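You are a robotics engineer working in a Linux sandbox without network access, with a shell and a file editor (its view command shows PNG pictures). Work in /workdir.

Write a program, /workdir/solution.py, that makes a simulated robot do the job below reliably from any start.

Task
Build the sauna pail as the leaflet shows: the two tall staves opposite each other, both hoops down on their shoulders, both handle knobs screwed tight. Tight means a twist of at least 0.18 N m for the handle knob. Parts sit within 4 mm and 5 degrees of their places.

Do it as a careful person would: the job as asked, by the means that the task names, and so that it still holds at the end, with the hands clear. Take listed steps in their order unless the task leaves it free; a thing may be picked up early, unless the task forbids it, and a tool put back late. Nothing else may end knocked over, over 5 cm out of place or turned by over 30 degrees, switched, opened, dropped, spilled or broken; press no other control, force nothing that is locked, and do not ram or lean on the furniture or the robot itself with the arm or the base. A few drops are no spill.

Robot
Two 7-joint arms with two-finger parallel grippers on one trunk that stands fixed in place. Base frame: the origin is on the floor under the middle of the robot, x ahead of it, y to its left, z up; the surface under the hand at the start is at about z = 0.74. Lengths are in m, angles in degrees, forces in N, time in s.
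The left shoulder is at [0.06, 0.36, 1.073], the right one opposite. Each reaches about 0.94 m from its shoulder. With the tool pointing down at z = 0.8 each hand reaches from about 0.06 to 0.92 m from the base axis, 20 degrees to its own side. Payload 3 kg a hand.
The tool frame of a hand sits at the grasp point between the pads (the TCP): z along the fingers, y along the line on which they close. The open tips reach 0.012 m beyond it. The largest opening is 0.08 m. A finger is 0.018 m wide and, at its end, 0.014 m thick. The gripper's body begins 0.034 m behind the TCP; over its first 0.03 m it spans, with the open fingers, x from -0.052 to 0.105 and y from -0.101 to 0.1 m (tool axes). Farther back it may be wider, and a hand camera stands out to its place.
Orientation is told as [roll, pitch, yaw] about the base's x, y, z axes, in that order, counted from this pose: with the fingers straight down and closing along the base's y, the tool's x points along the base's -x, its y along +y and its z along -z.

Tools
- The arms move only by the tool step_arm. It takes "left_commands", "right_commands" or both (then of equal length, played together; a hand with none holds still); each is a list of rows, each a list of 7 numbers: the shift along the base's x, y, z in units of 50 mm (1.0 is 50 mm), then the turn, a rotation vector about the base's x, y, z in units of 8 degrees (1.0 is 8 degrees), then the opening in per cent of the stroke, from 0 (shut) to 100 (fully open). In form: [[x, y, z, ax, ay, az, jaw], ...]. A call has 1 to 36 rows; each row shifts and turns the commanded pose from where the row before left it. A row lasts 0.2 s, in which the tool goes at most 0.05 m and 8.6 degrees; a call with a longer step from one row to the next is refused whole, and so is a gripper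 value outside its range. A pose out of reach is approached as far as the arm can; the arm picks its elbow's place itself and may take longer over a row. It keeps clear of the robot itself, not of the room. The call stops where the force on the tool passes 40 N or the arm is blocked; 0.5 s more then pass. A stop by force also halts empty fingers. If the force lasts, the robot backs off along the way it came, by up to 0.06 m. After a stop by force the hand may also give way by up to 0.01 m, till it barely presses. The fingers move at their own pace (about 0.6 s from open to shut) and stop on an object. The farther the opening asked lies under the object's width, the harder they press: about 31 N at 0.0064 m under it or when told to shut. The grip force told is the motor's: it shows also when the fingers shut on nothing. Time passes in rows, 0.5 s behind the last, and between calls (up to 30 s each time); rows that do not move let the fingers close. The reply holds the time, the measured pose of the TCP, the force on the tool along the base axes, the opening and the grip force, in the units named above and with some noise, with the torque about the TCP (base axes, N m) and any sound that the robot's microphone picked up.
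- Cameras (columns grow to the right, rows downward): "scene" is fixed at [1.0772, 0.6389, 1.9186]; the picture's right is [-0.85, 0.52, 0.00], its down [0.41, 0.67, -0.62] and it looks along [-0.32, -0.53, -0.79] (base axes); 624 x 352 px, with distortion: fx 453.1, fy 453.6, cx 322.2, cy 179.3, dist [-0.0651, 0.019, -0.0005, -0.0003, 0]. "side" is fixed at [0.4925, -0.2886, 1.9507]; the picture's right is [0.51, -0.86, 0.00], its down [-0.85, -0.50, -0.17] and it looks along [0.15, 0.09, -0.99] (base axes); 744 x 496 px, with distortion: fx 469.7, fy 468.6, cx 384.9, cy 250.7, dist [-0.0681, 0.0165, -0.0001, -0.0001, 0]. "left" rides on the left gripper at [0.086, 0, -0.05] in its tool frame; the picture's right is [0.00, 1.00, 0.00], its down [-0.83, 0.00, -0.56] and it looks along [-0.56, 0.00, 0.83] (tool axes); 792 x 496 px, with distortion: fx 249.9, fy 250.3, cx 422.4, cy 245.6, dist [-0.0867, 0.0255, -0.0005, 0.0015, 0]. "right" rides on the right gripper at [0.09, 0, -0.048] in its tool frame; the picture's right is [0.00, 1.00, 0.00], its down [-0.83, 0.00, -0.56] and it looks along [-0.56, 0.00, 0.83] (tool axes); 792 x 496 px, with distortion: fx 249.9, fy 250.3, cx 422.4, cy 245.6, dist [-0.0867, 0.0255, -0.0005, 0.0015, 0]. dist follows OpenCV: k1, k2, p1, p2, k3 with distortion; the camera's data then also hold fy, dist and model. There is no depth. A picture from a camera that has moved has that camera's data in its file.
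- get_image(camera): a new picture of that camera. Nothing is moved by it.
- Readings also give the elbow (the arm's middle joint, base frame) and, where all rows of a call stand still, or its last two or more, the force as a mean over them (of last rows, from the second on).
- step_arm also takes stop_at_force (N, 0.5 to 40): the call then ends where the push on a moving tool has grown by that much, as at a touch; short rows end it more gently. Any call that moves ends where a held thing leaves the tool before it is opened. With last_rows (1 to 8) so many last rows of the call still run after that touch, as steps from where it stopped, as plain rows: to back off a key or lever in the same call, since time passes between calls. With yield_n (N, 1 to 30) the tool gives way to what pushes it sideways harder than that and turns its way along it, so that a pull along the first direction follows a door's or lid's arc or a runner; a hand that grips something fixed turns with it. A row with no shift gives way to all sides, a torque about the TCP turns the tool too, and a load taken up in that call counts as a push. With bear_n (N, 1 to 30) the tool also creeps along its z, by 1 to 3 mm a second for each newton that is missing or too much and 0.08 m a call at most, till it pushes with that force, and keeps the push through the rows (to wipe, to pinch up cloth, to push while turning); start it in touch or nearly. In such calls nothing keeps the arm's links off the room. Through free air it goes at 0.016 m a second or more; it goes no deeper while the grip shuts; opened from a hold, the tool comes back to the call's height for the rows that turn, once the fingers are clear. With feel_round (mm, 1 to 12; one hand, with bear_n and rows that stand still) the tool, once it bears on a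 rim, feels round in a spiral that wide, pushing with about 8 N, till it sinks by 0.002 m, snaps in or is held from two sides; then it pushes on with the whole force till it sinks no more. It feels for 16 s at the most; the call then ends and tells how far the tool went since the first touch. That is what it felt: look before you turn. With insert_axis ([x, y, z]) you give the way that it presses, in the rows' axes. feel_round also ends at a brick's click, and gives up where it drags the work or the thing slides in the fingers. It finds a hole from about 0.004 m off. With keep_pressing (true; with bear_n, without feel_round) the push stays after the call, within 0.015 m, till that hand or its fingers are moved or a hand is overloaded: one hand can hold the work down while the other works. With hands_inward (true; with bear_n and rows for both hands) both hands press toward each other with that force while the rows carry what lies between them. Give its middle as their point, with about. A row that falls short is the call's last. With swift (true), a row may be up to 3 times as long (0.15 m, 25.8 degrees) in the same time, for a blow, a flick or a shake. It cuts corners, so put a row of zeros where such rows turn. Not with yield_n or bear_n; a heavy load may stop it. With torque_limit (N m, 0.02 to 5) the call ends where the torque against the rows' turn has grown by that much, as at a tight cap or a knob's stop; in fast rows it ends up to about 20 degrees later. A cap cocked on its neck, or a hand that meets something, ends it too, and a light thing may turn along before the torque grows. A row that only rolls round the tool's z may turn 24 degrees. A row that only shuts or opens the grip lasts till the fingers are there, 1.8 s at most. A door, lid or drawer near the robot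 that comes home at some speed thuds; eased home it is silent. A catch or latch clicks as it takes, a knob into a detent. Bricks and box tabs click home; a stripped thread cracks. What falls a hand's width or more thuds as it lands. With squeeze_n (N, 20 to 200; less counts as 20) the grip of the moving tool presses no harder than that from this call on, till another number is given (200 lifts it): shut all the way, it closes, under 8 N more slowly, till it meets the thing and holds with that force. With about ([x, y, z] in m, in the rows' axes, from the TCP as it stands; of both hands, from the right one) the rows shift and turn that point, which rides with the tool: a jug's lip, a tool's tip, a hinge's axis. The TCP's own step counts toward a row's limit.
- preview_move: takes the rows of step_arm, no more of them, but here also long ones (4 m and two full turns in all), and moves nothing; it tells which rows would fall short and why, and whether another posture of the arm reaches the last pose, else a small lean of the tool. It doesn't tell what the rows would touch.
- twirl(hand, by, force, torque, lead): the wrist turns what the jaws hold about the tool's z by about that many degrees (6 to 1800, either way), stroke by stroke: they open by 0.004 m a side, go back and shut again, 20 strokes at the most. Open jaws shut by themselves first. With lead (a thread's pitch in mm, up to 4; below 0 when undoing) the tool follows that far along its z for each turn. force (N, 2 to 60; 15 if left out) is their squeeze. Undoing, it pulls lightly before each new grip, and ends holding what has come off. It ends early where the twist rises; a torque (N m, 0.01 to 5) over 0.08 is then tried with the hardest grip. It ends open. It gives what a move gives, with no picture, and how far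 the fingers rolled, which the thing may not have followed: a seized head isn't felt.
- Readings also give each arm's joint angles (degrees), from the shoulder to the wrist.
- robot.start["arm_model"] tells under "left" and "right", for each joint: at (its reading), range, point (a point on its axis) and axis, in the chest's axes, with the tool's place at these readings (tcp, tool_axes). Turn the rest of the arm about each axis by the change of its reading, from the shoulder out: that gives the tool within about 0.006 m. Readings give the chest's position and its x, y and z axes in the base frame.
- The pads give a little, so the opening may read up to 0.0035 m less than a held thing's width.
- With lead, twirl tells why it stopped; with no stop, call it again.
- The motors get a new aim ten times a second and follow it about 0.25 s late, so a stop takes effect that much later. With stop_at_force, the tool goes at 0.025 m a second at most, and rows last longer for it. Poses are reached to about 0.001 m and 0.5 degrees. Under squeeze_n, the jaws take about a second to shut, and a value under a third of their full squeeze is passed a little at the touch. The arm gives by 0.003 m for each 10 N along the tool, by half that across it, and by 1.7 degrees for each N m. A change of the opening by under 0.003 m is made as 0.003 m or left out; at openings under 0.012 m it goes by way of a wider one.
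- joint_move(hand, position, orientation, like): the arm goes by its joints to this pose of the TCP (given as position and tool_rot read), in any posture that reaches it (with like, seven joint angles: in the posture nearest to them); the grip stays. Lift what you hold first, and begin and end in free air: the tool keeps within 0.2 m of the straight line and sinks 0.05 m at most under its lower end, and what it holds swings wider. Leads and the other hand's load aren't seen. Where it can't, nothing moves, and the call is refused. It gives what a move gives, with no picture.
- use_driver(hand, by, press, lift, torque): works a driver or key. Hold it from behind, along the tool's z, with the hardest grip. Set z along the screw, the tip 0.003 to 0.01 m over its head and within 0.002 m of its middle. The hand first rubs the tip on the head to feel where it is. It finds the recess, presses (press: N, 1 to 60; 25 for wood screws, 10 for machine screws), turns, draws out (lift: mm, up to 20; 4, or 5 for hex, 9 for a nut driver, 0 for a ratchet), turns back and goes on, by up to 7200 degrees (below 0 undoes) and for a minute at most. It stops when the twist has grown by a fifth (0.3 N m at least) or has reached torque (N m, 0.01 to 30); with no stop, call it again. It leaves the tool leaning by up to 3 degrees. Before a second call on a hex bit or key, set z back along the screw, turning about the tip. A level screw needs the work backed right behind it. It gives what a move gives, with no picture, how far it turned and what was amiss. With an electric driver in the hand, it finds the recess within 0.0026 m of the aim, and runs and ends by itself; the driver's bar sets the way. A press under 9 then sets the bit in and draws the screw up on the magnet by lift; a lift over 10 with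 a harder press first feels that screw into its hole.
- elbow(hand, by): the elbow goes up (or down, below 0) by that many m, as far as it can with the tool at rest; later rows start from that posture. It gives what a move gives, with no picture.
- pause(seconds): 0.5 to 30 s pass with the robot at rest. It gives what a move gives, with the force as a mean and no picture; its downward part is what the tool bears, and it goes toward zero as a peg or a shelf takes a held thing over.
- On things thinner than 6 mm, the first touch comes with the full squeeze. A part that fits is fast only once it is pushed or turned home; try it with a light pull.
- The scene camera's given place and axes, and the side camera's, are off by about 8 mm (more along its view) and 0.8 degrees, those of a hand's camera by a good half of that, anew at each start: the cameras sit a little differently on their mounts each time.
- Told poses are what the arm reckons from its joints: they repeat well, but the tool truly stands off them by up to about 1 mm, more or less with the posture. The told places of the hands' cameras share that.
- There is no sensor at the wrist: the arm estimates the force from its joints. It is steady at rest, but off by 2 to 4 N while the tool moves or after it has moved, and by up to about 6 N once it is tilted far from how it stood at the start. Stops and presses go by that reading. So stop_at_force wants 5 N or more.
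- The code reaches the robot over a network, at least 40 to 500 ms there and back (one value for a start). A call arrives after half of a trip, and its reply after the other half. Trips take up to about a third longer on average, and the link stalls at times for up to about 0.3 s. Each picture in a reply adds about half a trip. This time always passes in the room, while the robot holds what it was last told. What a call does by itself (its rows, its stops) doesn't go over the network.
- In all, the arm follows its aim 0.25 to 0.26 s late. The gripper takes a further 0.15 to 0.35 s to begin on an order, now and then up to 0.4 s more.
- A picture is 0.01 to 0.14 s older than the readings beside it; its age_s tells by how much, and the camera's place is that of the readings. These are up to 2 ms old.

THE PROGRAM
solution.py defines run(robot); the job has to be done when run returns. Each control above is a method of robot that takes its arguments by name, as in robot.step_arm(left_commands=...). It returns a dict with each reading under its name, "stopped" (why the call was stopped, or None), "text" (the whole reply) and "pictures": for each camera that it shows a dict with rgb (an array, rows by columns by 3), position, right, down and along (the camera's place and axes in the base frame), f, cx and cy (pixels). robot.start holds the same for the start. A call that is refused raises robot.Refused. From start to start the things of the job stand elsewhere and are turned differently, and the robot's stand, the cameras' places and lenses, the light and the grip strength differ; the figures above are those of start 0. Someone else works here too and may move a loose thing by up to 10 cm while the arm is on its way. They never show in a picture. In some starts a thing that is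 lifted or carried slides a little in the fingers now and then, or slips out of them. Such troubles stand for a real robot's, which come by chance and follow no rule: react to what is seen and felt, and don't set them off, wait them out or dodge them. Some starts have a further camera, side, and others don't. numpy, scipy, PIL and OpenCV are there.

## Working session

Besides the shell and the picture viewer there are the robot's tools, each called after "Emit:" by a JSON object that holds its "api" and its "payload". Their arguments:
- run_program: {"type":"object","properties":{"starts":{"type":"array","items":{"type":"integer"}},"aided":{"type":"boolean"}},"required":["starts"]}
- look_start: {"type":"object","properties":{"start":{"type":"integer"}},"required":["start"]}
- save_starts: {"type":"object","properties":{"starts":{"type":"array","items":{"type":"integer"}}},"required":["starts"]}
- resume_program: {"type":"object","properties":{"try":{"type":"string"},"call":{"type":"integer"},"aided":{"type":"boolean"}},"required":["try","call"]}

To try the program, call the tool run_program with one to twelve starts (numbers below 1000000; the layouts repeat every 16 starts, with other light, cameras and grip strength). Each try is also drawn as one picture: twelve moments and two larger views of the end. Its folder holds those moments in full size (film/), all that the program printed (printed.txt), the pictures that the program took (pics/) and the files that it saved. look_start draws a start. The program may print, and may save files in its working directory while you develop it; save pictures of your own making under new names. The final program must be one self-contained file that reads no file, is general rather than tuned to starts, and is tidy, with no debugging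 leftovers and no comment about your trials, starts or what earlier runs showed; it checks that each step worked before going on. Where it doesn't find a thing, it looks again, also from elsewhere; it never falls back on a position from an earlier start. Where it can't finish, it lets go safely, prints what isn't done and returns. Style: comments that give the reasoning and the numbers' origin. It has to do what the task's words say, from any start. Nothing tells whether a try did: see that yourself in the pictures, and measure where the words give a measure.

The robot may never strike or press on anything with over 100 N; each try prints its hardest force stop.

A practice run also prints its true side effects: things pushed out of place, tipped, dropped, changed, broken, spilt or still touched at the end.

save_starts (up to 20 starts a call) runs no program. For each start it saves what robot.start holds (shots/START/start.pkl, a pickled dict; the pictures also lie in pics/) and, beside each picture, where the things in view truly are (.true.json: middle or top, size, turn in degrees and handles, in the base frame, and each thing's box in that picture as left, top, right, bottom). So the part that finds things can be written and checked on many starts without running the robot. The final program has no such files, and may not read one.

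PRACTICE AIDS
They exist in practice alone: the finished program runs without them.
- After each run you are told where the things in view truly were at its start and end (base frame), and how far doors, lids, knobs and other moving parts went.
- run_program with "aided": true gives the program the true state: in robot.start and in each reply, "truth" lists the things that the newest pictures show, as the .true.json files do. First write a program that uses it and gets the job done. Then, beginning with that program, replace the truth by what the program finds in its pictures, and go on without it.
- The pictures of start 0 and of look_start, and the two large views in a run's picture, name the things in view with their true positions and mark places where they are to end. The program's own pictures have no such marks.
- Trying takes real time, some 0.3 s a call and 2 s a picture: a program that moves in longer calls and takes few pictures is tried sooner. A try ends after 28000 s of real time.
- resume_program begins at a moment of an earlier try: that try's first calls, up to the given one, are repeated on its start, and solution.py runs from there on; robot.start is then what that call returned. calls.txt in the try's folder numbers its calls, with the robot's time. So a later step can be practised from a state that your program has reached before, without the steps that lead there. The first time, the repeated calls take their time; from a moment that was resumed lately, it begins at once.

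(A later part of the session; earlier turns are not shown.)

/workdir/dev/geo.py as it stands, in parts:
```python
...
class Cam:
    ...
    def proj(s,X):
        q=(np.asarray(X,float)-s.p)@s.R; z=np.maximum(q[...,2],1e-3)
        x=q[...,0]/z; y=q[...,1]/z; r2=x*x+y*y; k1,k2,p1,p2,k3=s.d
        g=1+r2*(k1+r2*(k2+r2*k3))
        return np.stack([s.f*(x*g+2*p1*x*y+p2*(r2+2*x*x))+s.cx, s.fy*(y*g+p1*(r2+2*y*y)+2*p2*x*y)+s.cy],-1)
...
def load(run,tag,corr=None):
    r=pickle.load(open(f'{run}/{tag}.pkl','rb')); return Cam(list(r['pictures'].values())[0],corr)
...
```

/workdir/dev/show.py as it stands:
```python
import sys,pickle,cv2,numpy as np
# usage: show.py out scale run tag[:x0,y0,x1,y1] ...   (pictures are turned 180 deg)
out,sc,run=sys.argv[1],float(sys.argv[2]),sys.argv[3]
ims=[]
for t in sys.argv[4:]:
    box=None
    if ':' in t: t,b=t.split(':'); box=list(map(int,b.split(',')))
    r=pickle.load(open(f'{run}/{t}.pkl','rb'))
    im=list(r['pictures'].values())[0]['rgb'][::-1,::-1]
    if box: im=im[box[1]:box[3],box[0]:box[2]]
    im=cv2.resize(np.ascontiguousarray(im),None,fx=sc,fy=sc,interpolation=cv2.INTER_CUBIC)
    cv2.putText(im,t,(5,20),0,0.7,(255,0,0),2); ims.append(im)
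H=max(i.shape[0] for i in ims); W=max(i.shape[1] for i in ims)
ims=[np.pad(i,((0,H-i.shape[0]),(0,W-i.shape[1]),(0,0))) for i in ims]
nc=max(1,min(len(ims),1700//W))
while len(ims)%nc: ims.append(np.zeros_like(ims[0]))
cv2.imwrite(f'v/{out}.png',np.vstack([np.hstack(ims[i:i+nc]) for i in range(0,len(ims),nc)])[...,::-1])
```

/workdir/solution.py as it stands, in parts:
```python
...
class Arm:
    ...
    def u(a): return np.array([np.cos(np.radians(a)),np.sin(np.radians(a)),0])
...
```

Emit:
{"api": "run_program", "payload": {"starts": [0]}}

```text
start 0: the program ran to its end; ended at 135 s after 82 calls; force stops 0; side effects: none; picture: runs/005_start0/film.png
truly, at the start (base frame, m): pail bottom middle [0.74, -0.18, 0.754], turned -86.0 degrees; tall handle stave middle [0.648, 0.231, 0.866], turned 85.0 degrees; short stave middle [0.557, -0.026, 0.819], turned 85.0 degrees; short stave middle [0.562, 0.026, 0.819], turned 85.0 degrees; short stave middle [0.567, 0.079, 0.819], turned 85.0 degrees; short stave middle [0.572, 0.132, 0.819], turned 85.0 degrees; short stave middle [0.577, 0.185, 0.819], turned 85.0 degrees; tall handle stave middle [0.643, 0.178, 0.866], turned 85.0 degrees; short stave middle [0.582, 0.237, 0.819], turned 85.0 degrees; short stave middle [0.623, -0.033, 0.819], turned 85.0 degrees; short stave middle [0.628, 0.02, 0.819], turned 85.0 degrees; short stave middle [0.633, 0.073, 0.819], turned 85.0 degrees; short stave middle [0.638, 0.126, 0.819], turned 85.0 degrees; wide hoop middle [0.805, 0.055, 0.752], turned -88.0 degrees; narrow hoop middle [0.819, -0.458, 0.747], turned -91.0 degrees; pail liner middle [0.632, -0.595, 0.809], turned -89.0 degrees
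truly, at the end (base frame, m): pail bottom middle [0.716, -0.19, 0.754], turned -84.0 degrees; tall handle stave middle [0.648, 0.231, 0.866], turned 85.0 degrees; short stave middle [0.557, -0.026, 0.819], turned 85.0 degrees; short stave middle [0.562, 0.026, 0.819], turned 85.0 degrees; short stave middle [0.567, 0.079, 0.819], turned 85.0 degrees; short stave middle [0.572, 0.132, 0.819], turned 85.0 degrees; short stave middle [0.577, 0.185, 0.819], turned 85.0 degrees; tall handle stave middle [0.643, 0.178, 0.866], turned 85.0 degrees; short stave middle [0.582, 0.237, 0.819], turned 85.0 degrees; short stave middle [0.623, -0.033, 0.819], turned 85.0 degrees; short stave middle [0.628, 0.02, 0.819], turned 85.0 degrees; short stave middle [0.633, 0.073, 0.819], turned 85.0 degrees; short stave middle [0.638, 0.126, 0.819], turned 85.0 degrees; wide hoop middle [0.805, 0.056, 0.752], turned -88.0 degrees; narrow hoop middle [0.82, -0.458, 0.747], turned -91.0 degrees; pail liner middle [0.634, -0.594, 0.809], turned -88.0 degrees
35.1, 92.2] [ 3.1  1.3 -0.2] 0.0361 95.5 [ 5 39  3 68 35 70 88]
left go [0.55 0.45 1.1 ] -> [0.55   0.4496 1.0991] [0.0, 0.1, -0.3] [ 1.7 -0.6 -0.8] 0.0361 98.7 [ -7 -10  -3 125  -1  64 -10]
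push
right go [ 0.85  -0.165  0.9  ] -> [ 0.8505 -0.1645  0.9005] [0.1, -20.1, 9.9] [ 1.3 -0.7 -0.7] 0.0801 101.4 [-15  61  44  70 -52  46  28]
right go [ 0.85  -0.165  0.757] -> [ 0.8495 -0.1652  0.7572] [0.1, -20.1, 10.0] [-1.  -0.8  1.8] 0.0801 107.8 [-10  75  37  63 -57  37  29]
right go [ 0.8397 -0.1669  0.7572] -> [ 0.8399 -0.1677  0.7569] [0.1, -20.2, 10.0] [0.  0.7 2.2] 0.0801 108.7 [-11  73  37  67 -58  36  31]
right go [ 0.8301 -0.1694  0.7569] -> [ 0.831  -0.1692  0.7574] [0.1, -20.2, 9.9] [1.8 0.9 1.1] 0.0801 109.7 [-12  71  36  70 -58  34  33]
right go [ 0.8212 -0.1709  0.7574] -> [ 0.8202 -0.1709  0.7571] [0.1, -20.1, 9.9] [ 2.6 -0.2  0.7] 0.0801 110.7 [-12  69  36  74 -59  33  35]
right go [ 0.8104 -0.1726  0.7571] -> [ 0.8104 -0.1731  0.7573] [0.1, -20.1, 10.0] [ 2.4 -1.   1.4] 0.0801 111.6 [-14  68  36  78 -61  32  37]
    p0 [ 1.7 -1.2  1.5] [0.2, 0.21, 0.06] 0.0801
right go [ 0.8202 -0.1715  0.7571] -> [ 0.8202 -0.1708  0.757 ] [0.2, -20.1, 9.9] [1.2 0.4 2.4] 0.0801 113.7 [-13  69  37  74 -60  34  35]
right go [ 0.8202 -0.1708  0.957 ] -> [ 0.82   -0.1715  0.9574] [0.1, -20.1, 9.9] [ 0.6 -0.7  1. ] 0.0801 115.6 [-20  51  47  81 -49  47  29]
liner
right go [ 0.632  -0.5255  0.97  ] -> [ 0.6319 -0.5255  0.9686] [0.0, 0.1, 0.4] [ 1.9  0.1 -2.8] 0.04 118.4 [-73  29  62 114 -31  56   4]
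    l0 [ 2.6  0.6 -2.6] [-0.03, 0.21, -0.02] 0.04
right go [ 0.632  -0.5255  0.878 ] -> [ 0.6324 -0.5248  0.8785] [-0.1, 0.1, 0.3] [-0.4  0.6  0.9] 0.04 123.8 [-66  37  53 115 -40  48  10]
right go [ 0.6324 -0.5248  0.8785] -> [ 0.6324 -0.5251  0.8784] [0.0, 0.1, 0.3] [-0.7  0.   1.1] 0.0031 125.0 [-66  37  53 115 -40  48  10]
    l1 [-0.9  0.   1.1] [0.02, -0.04, 0.08] 0.0031
right go [ 0.6324 -0.5251  0.9384] -> [ 0.6321 -0.5249  0.9383] [0.1, 0.1, 0.3] [-1.4  0.4 -1.6] 0.0031 128.0 [-70  31  58 115 -33  53   5]
    l2 [-1.2  0.4 -1.6] [0.0, -0.06, -0.03] 0.0031
right go [ 0.632  -0.5255  0.879 ] -> [ 0.6325 -0.5253  0.8791] [0.0, 0.1, 0.4] [-0.1 -1.8 -2.2] 0.0031 132.2 [-66  37  52 115 -40  48   9]
right go [ 0.6325 -0.5253  0.8791] -> [ 0.6325 -0.5254  0.879 ] [0.0, 0.1, 0.3] [ 0.1 -1.7 -1.2] 0.04 133.6 [-66  37  52 115 -40  48   9]
right go [ 0.6325 -0.5254  0.979 ] -> [ 0.6317 -0.5262  0.9792] [0.0, 0.0, 0.3] [-0.9  0.8  0.8] 0.04 134.7 [-74  28  63 113 -30  57   3]
```

```bash
cd /workdir; cut -c1-175 runs/005_start0/printed.txt | sed -e 's/go \[[^]]*\] ->//' -e 's/  */ /g'; python3 dev/show.py a 0.7 runs/005_start0 n1 n3 w1 w3 w4 l2
```

```text
left [0.5496 0.45 1.1004] [-0.1, -0.1, -0.1] [ 1.5 -0.9 1.9] 0.0801 1.8 [ -5 -10 -5 125 -1 64 -10]
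limits
right [ 0.7814 -0.1327 0.8994] [0.0, -29.9, -45.0] [-0.8 0.2 -0.3] 0.0801 4.0 [ 29 44 -10 84 -30 45 88]
right [ 0.7939 -0.1505 0.9011] [0.0, -29.8, -60.2] [-0.3 1.7 -0.2] 0.0801 5.0 [ 29 49 -11 74 -26 56 96]
right [ 0.8027 -0.1694 0.9 ] [-0.2, -30.1, -74.6] [0.5 2.9 2. ] 0.0801 5.9 [ 29 55 -13 62 -21 68 104]
right [ 0.8044 -0.1826 0.8998] [0.2, -30.0, -85.1] [1.7 0.1 0.2] 0.0801 6.9 [ 28 60 -14 53 -17 76 110]
right [ 0.8048 -0.197 0.9005] [0.1, -30.3, -95.0] [1. 1.3 0.2] 0.0801 7.9 [ 25 66 -15 41 -14 86 115]
right [ 0.8021 -0.2059 0.899 ] [-0.2, -29.9, -101.0] [ 0.1 -1. 0.7] 0.0801 8.8 [ 23 74 -16 27 -11 95 118]
right [ 0.7253 -0.1896 0.9012] [-0.1, 0.1, 0.4] [1.3 2.1 0.1] 0.0801 12.3 [10 35 5 94 -4 51 16]
right [ 0.7251 -0.1908 0.8996] [0.1, -0.2, 119.7] [ 1.8 -1. 1.1] 0.0801 15.9 [ -7 38 26 94 -19 53 -94]
right [ 0.6853 -0.1203 0.8991] [0.1, -20.0, -160.2] [ 0.9 -1.5 0.7] 0.0801 18.8 [ -4 52 38 73 -27 85 -165]
right [ 0.6687 -0.1328 0.9801] [0.1, -29.7, -134.8] [-0.3 1.5 -1.8] 0.0801 20.1 [ 1 49 39 64 -34 105 -189]
right [ 0.656 -0.1503 0.98 ] [0.0, -30.2, -119.9] [0. 1. 1.2] 0.0801 21.1 [ -4 43 41 77 -39 99 -200]
right [ 0.6497 -0.1631 0.9798] [0.0, -29.9, -110.5] [-0.9 -1.6 1.7] 0.0801 22.1 [ -7 38 43 86 -42 93 -207]
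right [ 0.6464 -0.1754 0.9802] [-0.2, -30.2, -99.9] [ 1.4 -0.3 1.4] 0.0801 23.8 [ -22 46 64 91 -58 98 -209]
right [ 0.6448 -0.1877 0.9799] [0.2, -30.0, -92.3] [0.8 1. 1.8] 0.0801 25.6 [ -33 75 94 95 -89 119 -208]
right [ 0.5803 -0.0202 1.0505] [0.0, -29.8, -90.1] [ 2. -1.3 1.2] 0.0801 27.2 [ -9 70 95 80 -82 127 -201]
right [ 0.7245 -0.189 0.999 ] [-0.1, -0.1, 150.0] [ 1.9 0.8 -1. ] 0.0801 30.9 [ -38 80 98 85 -81 98 -101]
right [ 0.725 -0.1898 0.9004] [0.0, 0.0, 88.9] [0.2 0.3 0. ] 0.0801 33.1 [-39 82 87 89 -82 87 -40]
narrow
right [ 0.8205 -0.3586 0.8297] [0.3, -0.2, 89.5] [0.5 0.3 0.4] 0.0361 34.9 [-37 85 78 63 -80 81 -64]
 n0 [ 0.8 -0.2 -0.4] [0.03, 0.15, 0.01] 0.0361
right [ 0.821 -0.3581 0.7528] [0.2, 0.0, 89.5] [ 2. -3.3 -2.1] 0.0361 39.8 [-32 86 66 59 -74 72 -66]
right [ 0.8211 -0.3581 0.7538] [0.1, 0.0, 89.4] [ 1.9 -3.3 -2.1] 0.0134 40.9 [-33 86 66 59 -74 72 -66]
 n1 [ 1.9 -3.4 -2.2] [0.22, 0.27, -0.02] 0.0134
right [ 0.8214 -0.3586 0.8133] [0.1, -0.2, 89.5] [ 0.6 -1.1 -1.7] 0.0134 44.1 [-34 80 67 63 -70 75 -66]
 n2 [ 0.2 -1. -1.8] [0.18, 0.07, -0.02] 0.0134
right [ 0.8213 -0.3581 0.9134] [0.2, 0.0, 89.4] [ 2.4 0. -2.2] 0.0134 46.6 [-36 73 72 63 -67 82 -66]
right [ 0.7206 -0.2589 0.9136] [0.2, -0.1, 89.4] [ 0.9 -0.3 -0.3] 0.0134 48.1 [-46 68 78 94 -68 77 -47]
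right [ 0.8206 -0.3585 0.9131] [0.1, 0.0, 89.5] [-0.5 -3. -1.1] 0.0134 49.6 [-36 74 73 64 -67 83 -66]
 n3 [-0.5 -3.2 -1.1] [0.29, 0.01, -0.12] 0.0134
right [ 0.8208 -0.3582 0.757 ] [0.1, 0.0, 89.4] [-0.1 1. -0.4] 0.0134 57.6 [-32 85 64 60 -72 71 -66]
right [ 0.8208 -0.3583 0.757 ] [0.1, 0.0, 89.4] [0.4 0.6 0.8] 0.0356 58.8 [-32 85 64 60 -72 71 -66]
right [ 0.8212 -0.3596 0.9563] [0.1, 0.0, 89.4] [ 1.2 -1.5 -0.3] 0.0356 60.6 [-35 70 73 61 -64 86 -67]
wide
left [0.8023 0.1629 1.0791] [0.8, 35.0, 92.6] [ 2.8 0.6 -1. ] 0.0361 63.8 [ 6 40 1 65 35 73 90]
left [0.8007 0.1625 0.8223] [0.4, 35.1, 92.2] [ 3.1 0.4 -1.2] 0.0361 65.7 [ 6 57 4 72 40 53 75]
 w0 [ 4.1 0.6 -1.3] [-0.06, 0.3, -0.38] 0.0361
left [0.8009 0.1627 0.7574] [0.5, 35.1, 92.3] [3.9 0.9 0.2] 0.0361 70.1 [ 6 64 5 67 41 50 73]
left [0.801 0.1628 0.7574] [0.4, 35.1, 92.3] [4.4 1.1 0.4] 0.014 71.2 [ 6 64 5 67 41 50 73]
 w1 [4.3 0.5 0. ] [-0.05, 0.18, -0.37] 0.014
left [0.801 0.1626 0.8168] [0.3, 35.1, 92.2] [ 2.9 0.9 -2.4] 0.014 74.3 [ 6 57 4 72 40 52 75]
 w2 [ 2.8 0.9 -1.9] [0.09, 0.14, -0.26] 0.014
left [0.8011 0.1629 0.9152] [0.4, 35.1, 92.3] [ 2.2 -1.1 -5.9] 0.014 76.7 [ 6 47 4 74 38 58 80]
left [0.8017 0.0638 0.9176] [0.2, 35.1, 92.2] [ 3.5 0.3 -4.5] 0.014 78.6 [13 52 4 67 37 56 88]
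left [0.801 0.163 0.9167] [0.3, 35.2, 92.2] [ 4. 0.4 -0.9] 0.014 79.8 [ 6 47 4 74 38 58 80]
 w3 [ 3.4 1.2 -1. ] [0.12, 0.33, -0.38] 0.014
right [ 0.719 -0.2489 0.9502] [-0.1, -50.0, 79.9] [ 2. -2.1 -0.3] 0.0356 83.2 [-64 86 84 106 -48 48 -57]
 w4 [ 2.2 -2. -0.2] [-0.05, 0.25, 0.19] 0.0356
left [0.8016 0.1632 0.7605] [0.2, 35.1, 92.2] [ 4. -0.6 -2.3] 0.014 91.3 [ 5 64 6 68 40 50 73]
left [0.8008 0.1621 0.7596] [0.3, 35.1, 92.2] [ 4.1 0.5 -0.8] 0.0361 93.2 [ 6 64 6 68 40 50 73]
left [0.8008 0.1624 1.0602] [0.2, 35.1, 92.2] [ 3.1 1.3 -0.2] 0.0361 95.5 [ 5 39 3 68 35 70 88]
left [0.55 0.4496 1.0991] [0.0, 0.1, -0.3] [ 1.7 -0.6 -0.8] 0.0361 98.7 [ -7 -10 -3 125 -1 64 -10]
push
right [ 0.8505 -0.1645 0.9005] [0.1, -20.1, 9.9] [ 1.3 -0.7 -0.7] 0.0801 101.4 [-15 61 44 70 -52 46 28]
right [ 0.8495 -0.1652 0.7572] [0.1, -20.1, 10.0] [-1. -0.8 1.8] 0.0801 107.8 [-10 75 37 63 -57 37 29]
right [ 0.8399 -0.1677 0.7569] [0.1, -20.2, 10.0] [0. 0.7 2.2] 0.0801 108.7 [-11 73 37 67 -58 36 31]
right [ 0.831 -0.1692 0.7574] [0.1, -20.2, 9.9] [1.8 0.9 1.1] 0.0801 109.7 [-12 71 36 70 -58 34 33]
right [ 0.8202 -0.1709 0.7571] [0.1, -20.1, 9.9] [ 2.6 -0.2 0.7] 0.0801 110.7 [-12 69 36 74 -59 33 35]
right [ 0.8104 -0.1731 0.7573] [0.1, -20.1, 10.0] [ 2.4 -1. 1.4] 0.0801 111.6 [-14 68 36 78 -61 32 37]
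 p0 [ 1.7 -1.2 1.5] [0.2, 0.21, 0.06] 0.0801
right [ 0.8202 -0.1708 0.757 ] [0.2, -20.1, 9.9] [1.2 0.4 2.4] 0.0801 113.7 [-13 69 37 74 -60 34 35]
right [ 0.82 -0.1715 0.9574] [0.1, -20.1, 9.9] [ 0.6 -0.7 1. ] 0.0801 115.6 [-20 51 47 81 -49 47 29]
liner
right [ 0.6319 -0.5255 0.9686] [0.0, 0.1, 0.4] [ 1.9 0.1 -2.8] 0.04 118.4 [-73 29 62 114 -31 56 4]
 l0 [ 2.6 0.6 -2.6] [-0.03, 0.21, -0.02] 0.04
right [ 0.6324 -0.5248 0.8785] [-0.1, 0.1, 0.3] [-0.4 0.6 0.9] 0.04 123.8 [-66 37 53 115 -40 48 10]
right [ 0.6324 -0.5251 0.8784] [0.0, 0.1, 0.3] [-0.7 0. 1.1] 0.0031 125.0 [-66 37 53 115 -40 48 10]
 l1 [-0.9 0. 1.1] [0.02, -0.04, 0.08] 0.0031
right [ 0.6321 -0.5249 0.9383] [0.1, 0.1, 0.3] [-1.4 0.4 -1.6] 0.0031 128.0 [-70 31 58 115 -33 53 5]
 l2 [-1.2 0.4 -1.6] [0.0, -0.06, -0.03] 0.0031
right [ 0.6325 -0.5253 0.8791] [0.0, 0.1, 0.4] [-0.1 -1.8 -2.2] 0.0031 132.2 [-66 37 52 115 -40 48 9]
right [ 0.6325 -0.5254 0.879 ] [0.0, 0.1, 0.3] [ 0.1 -1.7 -1.2] 0.04 133.6 [-66 37 52 115 -40 48 9]
right [ 0.6317 -0.5262 0.9792] [0.0, 0.0, 0.3] [-0.9 0.8 0.8] 0.04 134.7 [-74 28 63 113 -30 57 3]
```

View /workdir/v/a.png

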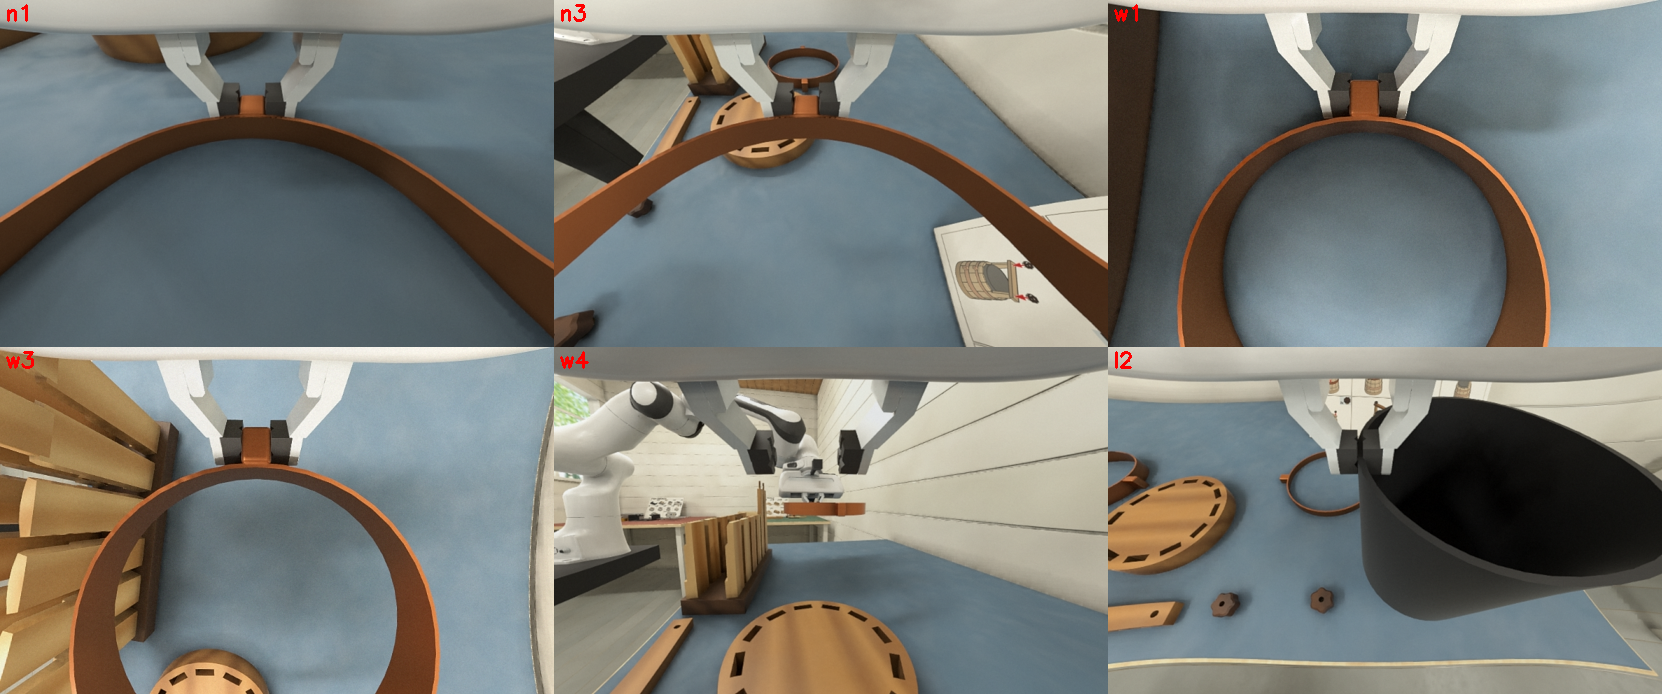

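```bash
cd /workdir
mkdir -p dev/src; cat > dev/src/10_geometry.py <<'EOF'
import itertools

import cv2
import numpy as np
from scipy.ndimage import map_coordinates
from scipy.optimize import least_squares
from scipy.spatial import ConvexHull
from scipy.spatial.transform import Rotation

# ------------------------------------------------------------------ frames
# Poses are 4 x 4 matrices in the base frame, lengths in m, angles in degrees.

UP = np.array([0.0, 0.0, 1.0])
FINGERS_DOWN = np.diag([-1.0, 1.0, -1.0, 1.0])  # the tool's axes at zero roll, pitch and yaw


def frame(position=(0, 0, 0), yaw=0.0, pitch=0.0, roll=0.0):
    pose = np.eye(4)
    pose[:3, :3] = Rotation.from_euler("xyz", [roll, pitch, yaw], degrees=True).as_matrix()
    pose[:3, 3] = position
    return pose


def tool(position, yaw=0.0, lean=0.0, roll=0.0):
    """A tool pose. It leans about the closing line; below 0 the camera's side is the low one."""
    return frame(position, yaw, lean, roll) @ FINGERS_DOWN


def tool_angles(pose):
    """Yaw, lean and roll, as tool() takes them."""
    return Rotation.from_matrix((pose @ FINGERS_DOWN)[:3, :3]).as_euler("xyz", degrees=True)[::-1]


def inverse(pose):
    back = np.eye(4)
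    back[:3, :3] = pose[:3, :3].T
    back[:3, 3] = -pose[:3, :3].T @ pose[:3, 3]
    return back


def carry(pose, points):
    return np.asarray(points, float) @ pose[:3, :3].T + pose[:3, 3]


def shifted(pose, by):
    pose = pose.copy()
    pose[:3, 3] += by
    return pose


def twist(step):
    """The pose of a small step: a shift in m, then a rotation vector in radians."""
    pose = np.eye(4)
    pose[:3, :3] = Rotation.from_rotvec(step[3:]).as_matrix()
    pose[:3, 3] = step[:3]
    return pose


def unit(vectors):
    return vectors / (np.linalg.norm(vectors, axis=-1, keepdims=True) + 1e-12)


def heading(angle):
    return np.array([np.cos(np.radians(angle)), np.sin(np.radians(angle)), 0.0])


def bearing(vector):
    return np.degrees(np.arctan2(vector[1], vector[0]))


def wrap(angle, period=360.0):
    return (angle + period / 2) % period - period / 2


def yaw_of(pose):
    return bearing(pose[:3, 0])


def tilt_of(pose):
    return np.degrees(np.arccos(np.clip(pose[2, 2], -1, 1)))


def apart(a, b):
    """Distance and angle between two poses."""
    turn = Rotation.from_matrix(a[:3, :3] @ b[:3, :3].T).magnitude()
    return np.linalg.norm(a[:3, 3] - b[:3, 3]), np.degrees(turn)


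# ------------------------------------------------------------------ solids
# One model of each thing serves both to find it in pictures and to keep clear of it.

def prism(outline, low, high):
    return [(x, y, z) for x, y in outline for z in (low, high)]


def box(xs, ys, zs):
    return list(itertools.product(xs, ys, zs))


def circle(radius, count=48, x=0.0, y=0.0):
    return [(x + radius * c, y + radius * s) for c, s, _ in map(heading, np.arange(count) * 360 / count)]


class Shape:
    """A union of convex solids, each given by its corners. Holes are (anticlockwise outline,
    height) on a face that looks up; only their rims are modelled."""

    def __init__(self, solids, holes=(), spacing=0.004):
        planes, edges = [], []
        for corners in solids:
            corners = np.array(corners, float)
            hull = ConvexHull(corners)
            _, first = np.unique(np.round(hull.equations, 5) + 0.0, axis=0, return_index=True)
            planes.append(hull.equations[first])
            for face, others in enumerate(hull.neighbors):
                for k, other in enumerate(others):
                    sides = hull.equations[[face, other], :3]
                    if face < other and sides[0] @ sides[1] < 0.9999:
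                        edges.append((*corners[np.delete(hull.simplices[face], k)], *sides, False))
        for outline, z in holes:
            rim = np.c_[outline, np.full(len(outline), z)]
            for a, b in zip(rim, np.roll(rim, -1, axis=0)):
                edges.append((a, b, UP, unit(np.cross(UP, b - a)), True))
        samples = []
        for a, b, one, two, hole in edges:
            count = max(1, round(np.linalg.norm(b - a) / spacing))
            samples += [np.r_[a + (b - a) * (k + 0.5) / count, unit(b - a), one, two, hole]
                        for k in range(count)]
        samples = np.array(samples)
        self.points, self.tangents, self.one, self.two = (samples[:, k:k + 3] for k in (0, 3, 6, 9))
        self.hole = samples[:, 12] > 0
        self.planes = np.vstack(planes).astype(np.float32)
        self.starts = np.cumsum([0] + [len(p) for p in planes[:-1]])
        self.corners = np.vstack(solids)
        self.low, self.high = self.corners.min(axis=0), self.corners.max(axis=0)
        dense = np.vstack([self.corners, self.points])
        self.skin = dense[np.unique(np.round(dense / 0.004), axis=0, return_index=True)[1]]

    def distance(self, points):
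        """How far each point lies outside; a lower bound, and exact in front of a face."""
        beyond = points.astype(np.float32) @ self.planes[:, :3].T + self.planes[:, 3]
        return np.maximum.reduceat(beyond, self.starts, axis=1).min(axis=1)

    def nearest(self, points, within):
        points = points[((points > self.low - within) & (points < self.high + within)).all(axis=1)]
        return min(within, float(self.distance(points).min())) if len(points) else within

    def first_hit(self, origin, rays):
        """The multiple of each ray at which it meets the shape; infinite where it passes by."""
        hits = np.full(len(rays), np.inf)
        ends = (np.array([self.low, self.high]) - origin)[:, None] / np.where(rays == 0, 1e-9, rays)
        near = ends.min(axis=0).max(axis=1) <= ends.max(axis=0).min(axis=1)
        rate = (rays[near] @ self.planes[:, :3].T).astype(np.float32)
        rate[rate == 0] = 1e-9
        at = -(self.planes[:, :3] @ origin + self.planes[:, 3]).astype(np.float32) / rate
        enter = np.maximum.reduceat(np.where(rate < 0, at, -np.inf), self.starts, axis=1)
        leave = np.minimum.reduceat(np.where(rate > 0, at, np.inf), self.starts, axis=1)
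        hits[near] = np.where((enter < leave) & (enter > 0), enter, np.inf).min(axis=1)
        return hits


class Thing:
    """A shape at a pose. The pose counts from the parent, if it has one: the thing that it
    sits in or on, or the hand that holds it."""

    def __init__(self, name, shape, local=None, parent=None):
        self.name, self.shape, self.local, self.parent = name, shape, local, parent

    @property
    def pose(self):
        return self.local if self.parent is None else self.parent.pose @ self.local

    @pose.setter
    def pose(self, pose):
        self.local = pose if self.parent is None else inverse(self.parent.pose) @ pose

    @property
    def position(self):
        return self.pose[:3, 3]

    def rest_on(self, parent):
        pose = self.pose
        self.parent = parent
        self.pose = pose


def gap(a, pose_a, b, pose_b, within=0.03):
    """The free space between two shapes, up to `within`."""
    a_in_b = inverse(pose_b) @ pose_a
    corners = carry(a_in_b, box(*zip(a.low, a.high)))
    if (corners.min(axis=0) > b.high + within).any() or (corners.max(axis=0) < b.low - within).any():
        return within
    return min(b.nearest(carry(a_in_b, a.skin), within), a.nearest(carry(inverse(a_in_b), b.skin), within))


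EOF
cat > dev/shapefit.py <<'EOF'
import sys; sys.path.insert(0,'dev')
exec(open('dev/src/10_geometry.py').read())
from geo import load, edges as findedges, Cam
def samples(solids,cam,pose,others=()):
    """silhouette samples tied to vertex indices"""
    sh=Shape(solids); eye=carry(inverse(pose),cam.p); out=[]; base=0
    for c in solids:
        c=np.array(c,float); h=ConvexHull(c)
        for f,o in enumerate(h.neighbors):
            for k,g in enumerate(o):
                n1,n2=h.equations[[f,g],:3]
                if f<g and n1@n2<0.9999:
                    i,j=np.delete(h.simplices[f],k); v=c[i]-eye
                    if (n1@v)*(n2@v)<0:
                        n=max(1,round(np.linalg.norm(c[i]-c[j])/0.002))
                        m=unit(np.cross(c[j]-c[i],v)); m*=np.sign(m@(n1+n2))
                        for q in range(n): out.append(np.r_[base+i,base+j,(q+.5)/n,m])
        base+=len(c)
    out=np.array(out); V=np.vstack(solids); i,j=out[:,0].astype(int),out[:,1].astype(int); t=out[:,2:3]
    P=V[i]*(1-t)+V[j]*t; ok=~np.isfinite(sh.first_hit(eye,P+out[:,3:]*0.0007-eye))
    return i[ok],j[ok],t[ok],unit(V[j]-V[i])[ok],out[ok,3:]
def fit(build,x,sig,views,ranges=(5,4,3,2,2,1.5),thr=10,draw=None,crop=None):
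    """build(x,k)->(solids,pose) for view k"""
    x=np.array(x,float); x0=x.copy(); sig=np.array(sig)
    for rng in ranges:
        obs=[]
        for k,c in enumerate(views):
            S,pose=build(x,k); i,j,t,T,N=samples(S,c,pose); V=carry(pose,np.vstack(S)); X=V[i]*(1-t)+V[j]*t
            F=cv2.GaussianBlur(c.rgb[...,2].astype(np.float32)-c.rgb[...,0],(0,0),0.7)
            e,n,g=findedges(c,F,X,T@pose[:3,:3].T,N@pose[:3,:3].T,rng); ok=g>thr
            obs.append((i[ok],j[ok],t[ok],e[ok],n[ok]))
        def res(x):
            r=[]
            for k,(c,(i,j,t,e,n)) in enumerate(zip(views,obs)):
                S,pose=build(x,k); V=carry(pose,np.vstack(S)); r.append(((c.proj(V[i]*(1-t)+V[j]*t)-e)*n).sum(1))
            return np.r_[np.concatenate(r),(x-x0)/sig*0.5]
        s=least_squares(res,x,loss='cauchy',f_scale=max(0.4,rng/5),x_scale=sig,max_nfev=15); x=s.x
    print('med',np.median(abs(s.fun)).round(3),len(s.fun))
    if draw:
        ims=[]
        for k,(c,(i,j,t,e,n)) in enumerate(zip(views,obs)):
            S,pose=build(x,k); i,j,t,T,N=samples(S,c,pose); V=carry(pose,np.vstack(S)); u=c.proj(V[i]*(1-t)+V[j]*t)
            lo=np.maximum(u.min(0)-12,0).astype(int); hi=np.minimum(u.max(0)+12,[791,495]).astype(int)
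            sc=min(crop[0]/(hi-lo)[0],crop[1]/(hi-lo)[1]); im=cv2.resize(c.rgb[lo[1]:hi[1],lo[0]:hi[0]],None,fx=sc,fy=sc,interpolation=cv2.INTER_CUBIC)
            for p in (u-lo+.5)*sc-.5: cv2.circle(im,(int(round(p[0])),int(round(p[1]))),1,(0,255,0),-1)
            im=im[::-1,::-1][:crop[1],:crop[0]]; ims.append(np.pad(im,((0,crop[1]-im.shape[0]),(0,0),(0,0))))
        cv2.imwrite(draw,np.hstack(ims)[...,::-1])
    return x
EOF
cat > dev/m3.py <<'EOF'
exec(open('dev/shapefit.py').read())
cL=np.load('dev/corrL0.npy'); cR=np.load('dev/corrR0b.npy'); run='runs/004_start0'
tags=['s0','s1','s2','s3','h1','h3']; views=[load(run,t,cL) for t in tags]+[load(run,'grip2',cR)]
P=[([0.6001,-0.1401,1.1204],85),([0.6002,-0.1397,1.1199],129.9),([0.6003,-0.1398,1.1204],180),([0.5997,-0.1399,1.1199],-0.4),([0.6005,-0.1403,1.1198],90.6),([0.5996,-0.14,1.1702],-45.1),([0.6001,-0.1401,1.1204],85)]
names='rin gapv R1 R2 R3 z1 z2a z2 z3a z3 Rtop tw tt tl ch'.split()
x0=[73.5,0.4,93.5,90,86.5,30,83,90,115,125,82,13,4.5,19.5,1.5]
def sec(rin,g,R,z):
    w=rin*np.tan(np.pi/12)-g; a=np.pi/12-g/R
    return [((rin-79.5)/1e3,s*w/1e3,z/1e3) for s in (-1,1)]+[((R*np.cos(b)-79.5)/1e3,R*np.sin(b)/1e3,z/1e3) for b in np.linspace(-a,a,5)]
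def build(x,k):
    rin,g,R1,R2,R3,z1,z2a,z2,z3a,z3,Rt,tw,tt,tl,ch=x[:15]
    S=[sec(rin,g,R1,0)+sec(rin,g,R1,z1),sec(rin,g,R2,z1-1)+sec(rin,g,R2,z2a)+sec(rin,g,R3,z2),sec(rin,g,R3,z2-1)+sec(rin,g,R3,z3a)+sec(rin,g,Rt,z3),
       np.array(box((-tt,tt),(-tw,tw),(1,-tl+2*ch))+box((ch-tt,tt-ch),(ch-tw,tw-ch),(-tl,)))/1e3]
    d=x[15:21]; e=x[21+3*k:24+3*k]/1e3; p,yaw=P[k]
    return S,frame(np.array(p)+e,yaw+90)@frame(d[:3]/1e3,*d[3:])@frame((0,0,-0.1105))
x=fit(build,x0+[0]*6+[0]*21,[2]*15+[2,2,2,1,1,1]+[0.7]*21,views,draw='v/a.png',crop=(260,800))
print(dict(zip(names,np.round(x[:15],2).tolist()))); print(np.round(x[15:],1))
EOF
python3 dev/m3.py
```

```text
med 0.183 1221
{'rin': 73.83, 'gapv': 0.81, 'R1': 94.16, 'R2': 90.14, 'R3': 86.27, 'z1': 30.31, 'z2a': 87.08, 'z2': 98.27, 'z3a': 119.15, 'z3': 124.29, 'Rtop': 83.33, 'tw': 12.71, 'tt': 4.69, 'tl': 19.8, 'ch': 1.69}
[-1.2  1.2  0.7  0.   0.1 -0.   0.7 -0.1 -0.6 -0.   0.4  0.5  0.4 -0.1
 -0.1  1.9  1.4 -0.2  0.5 -0.5 -0.1  2.2  0.2  0.4 -0.1  1.2  1.6]
```

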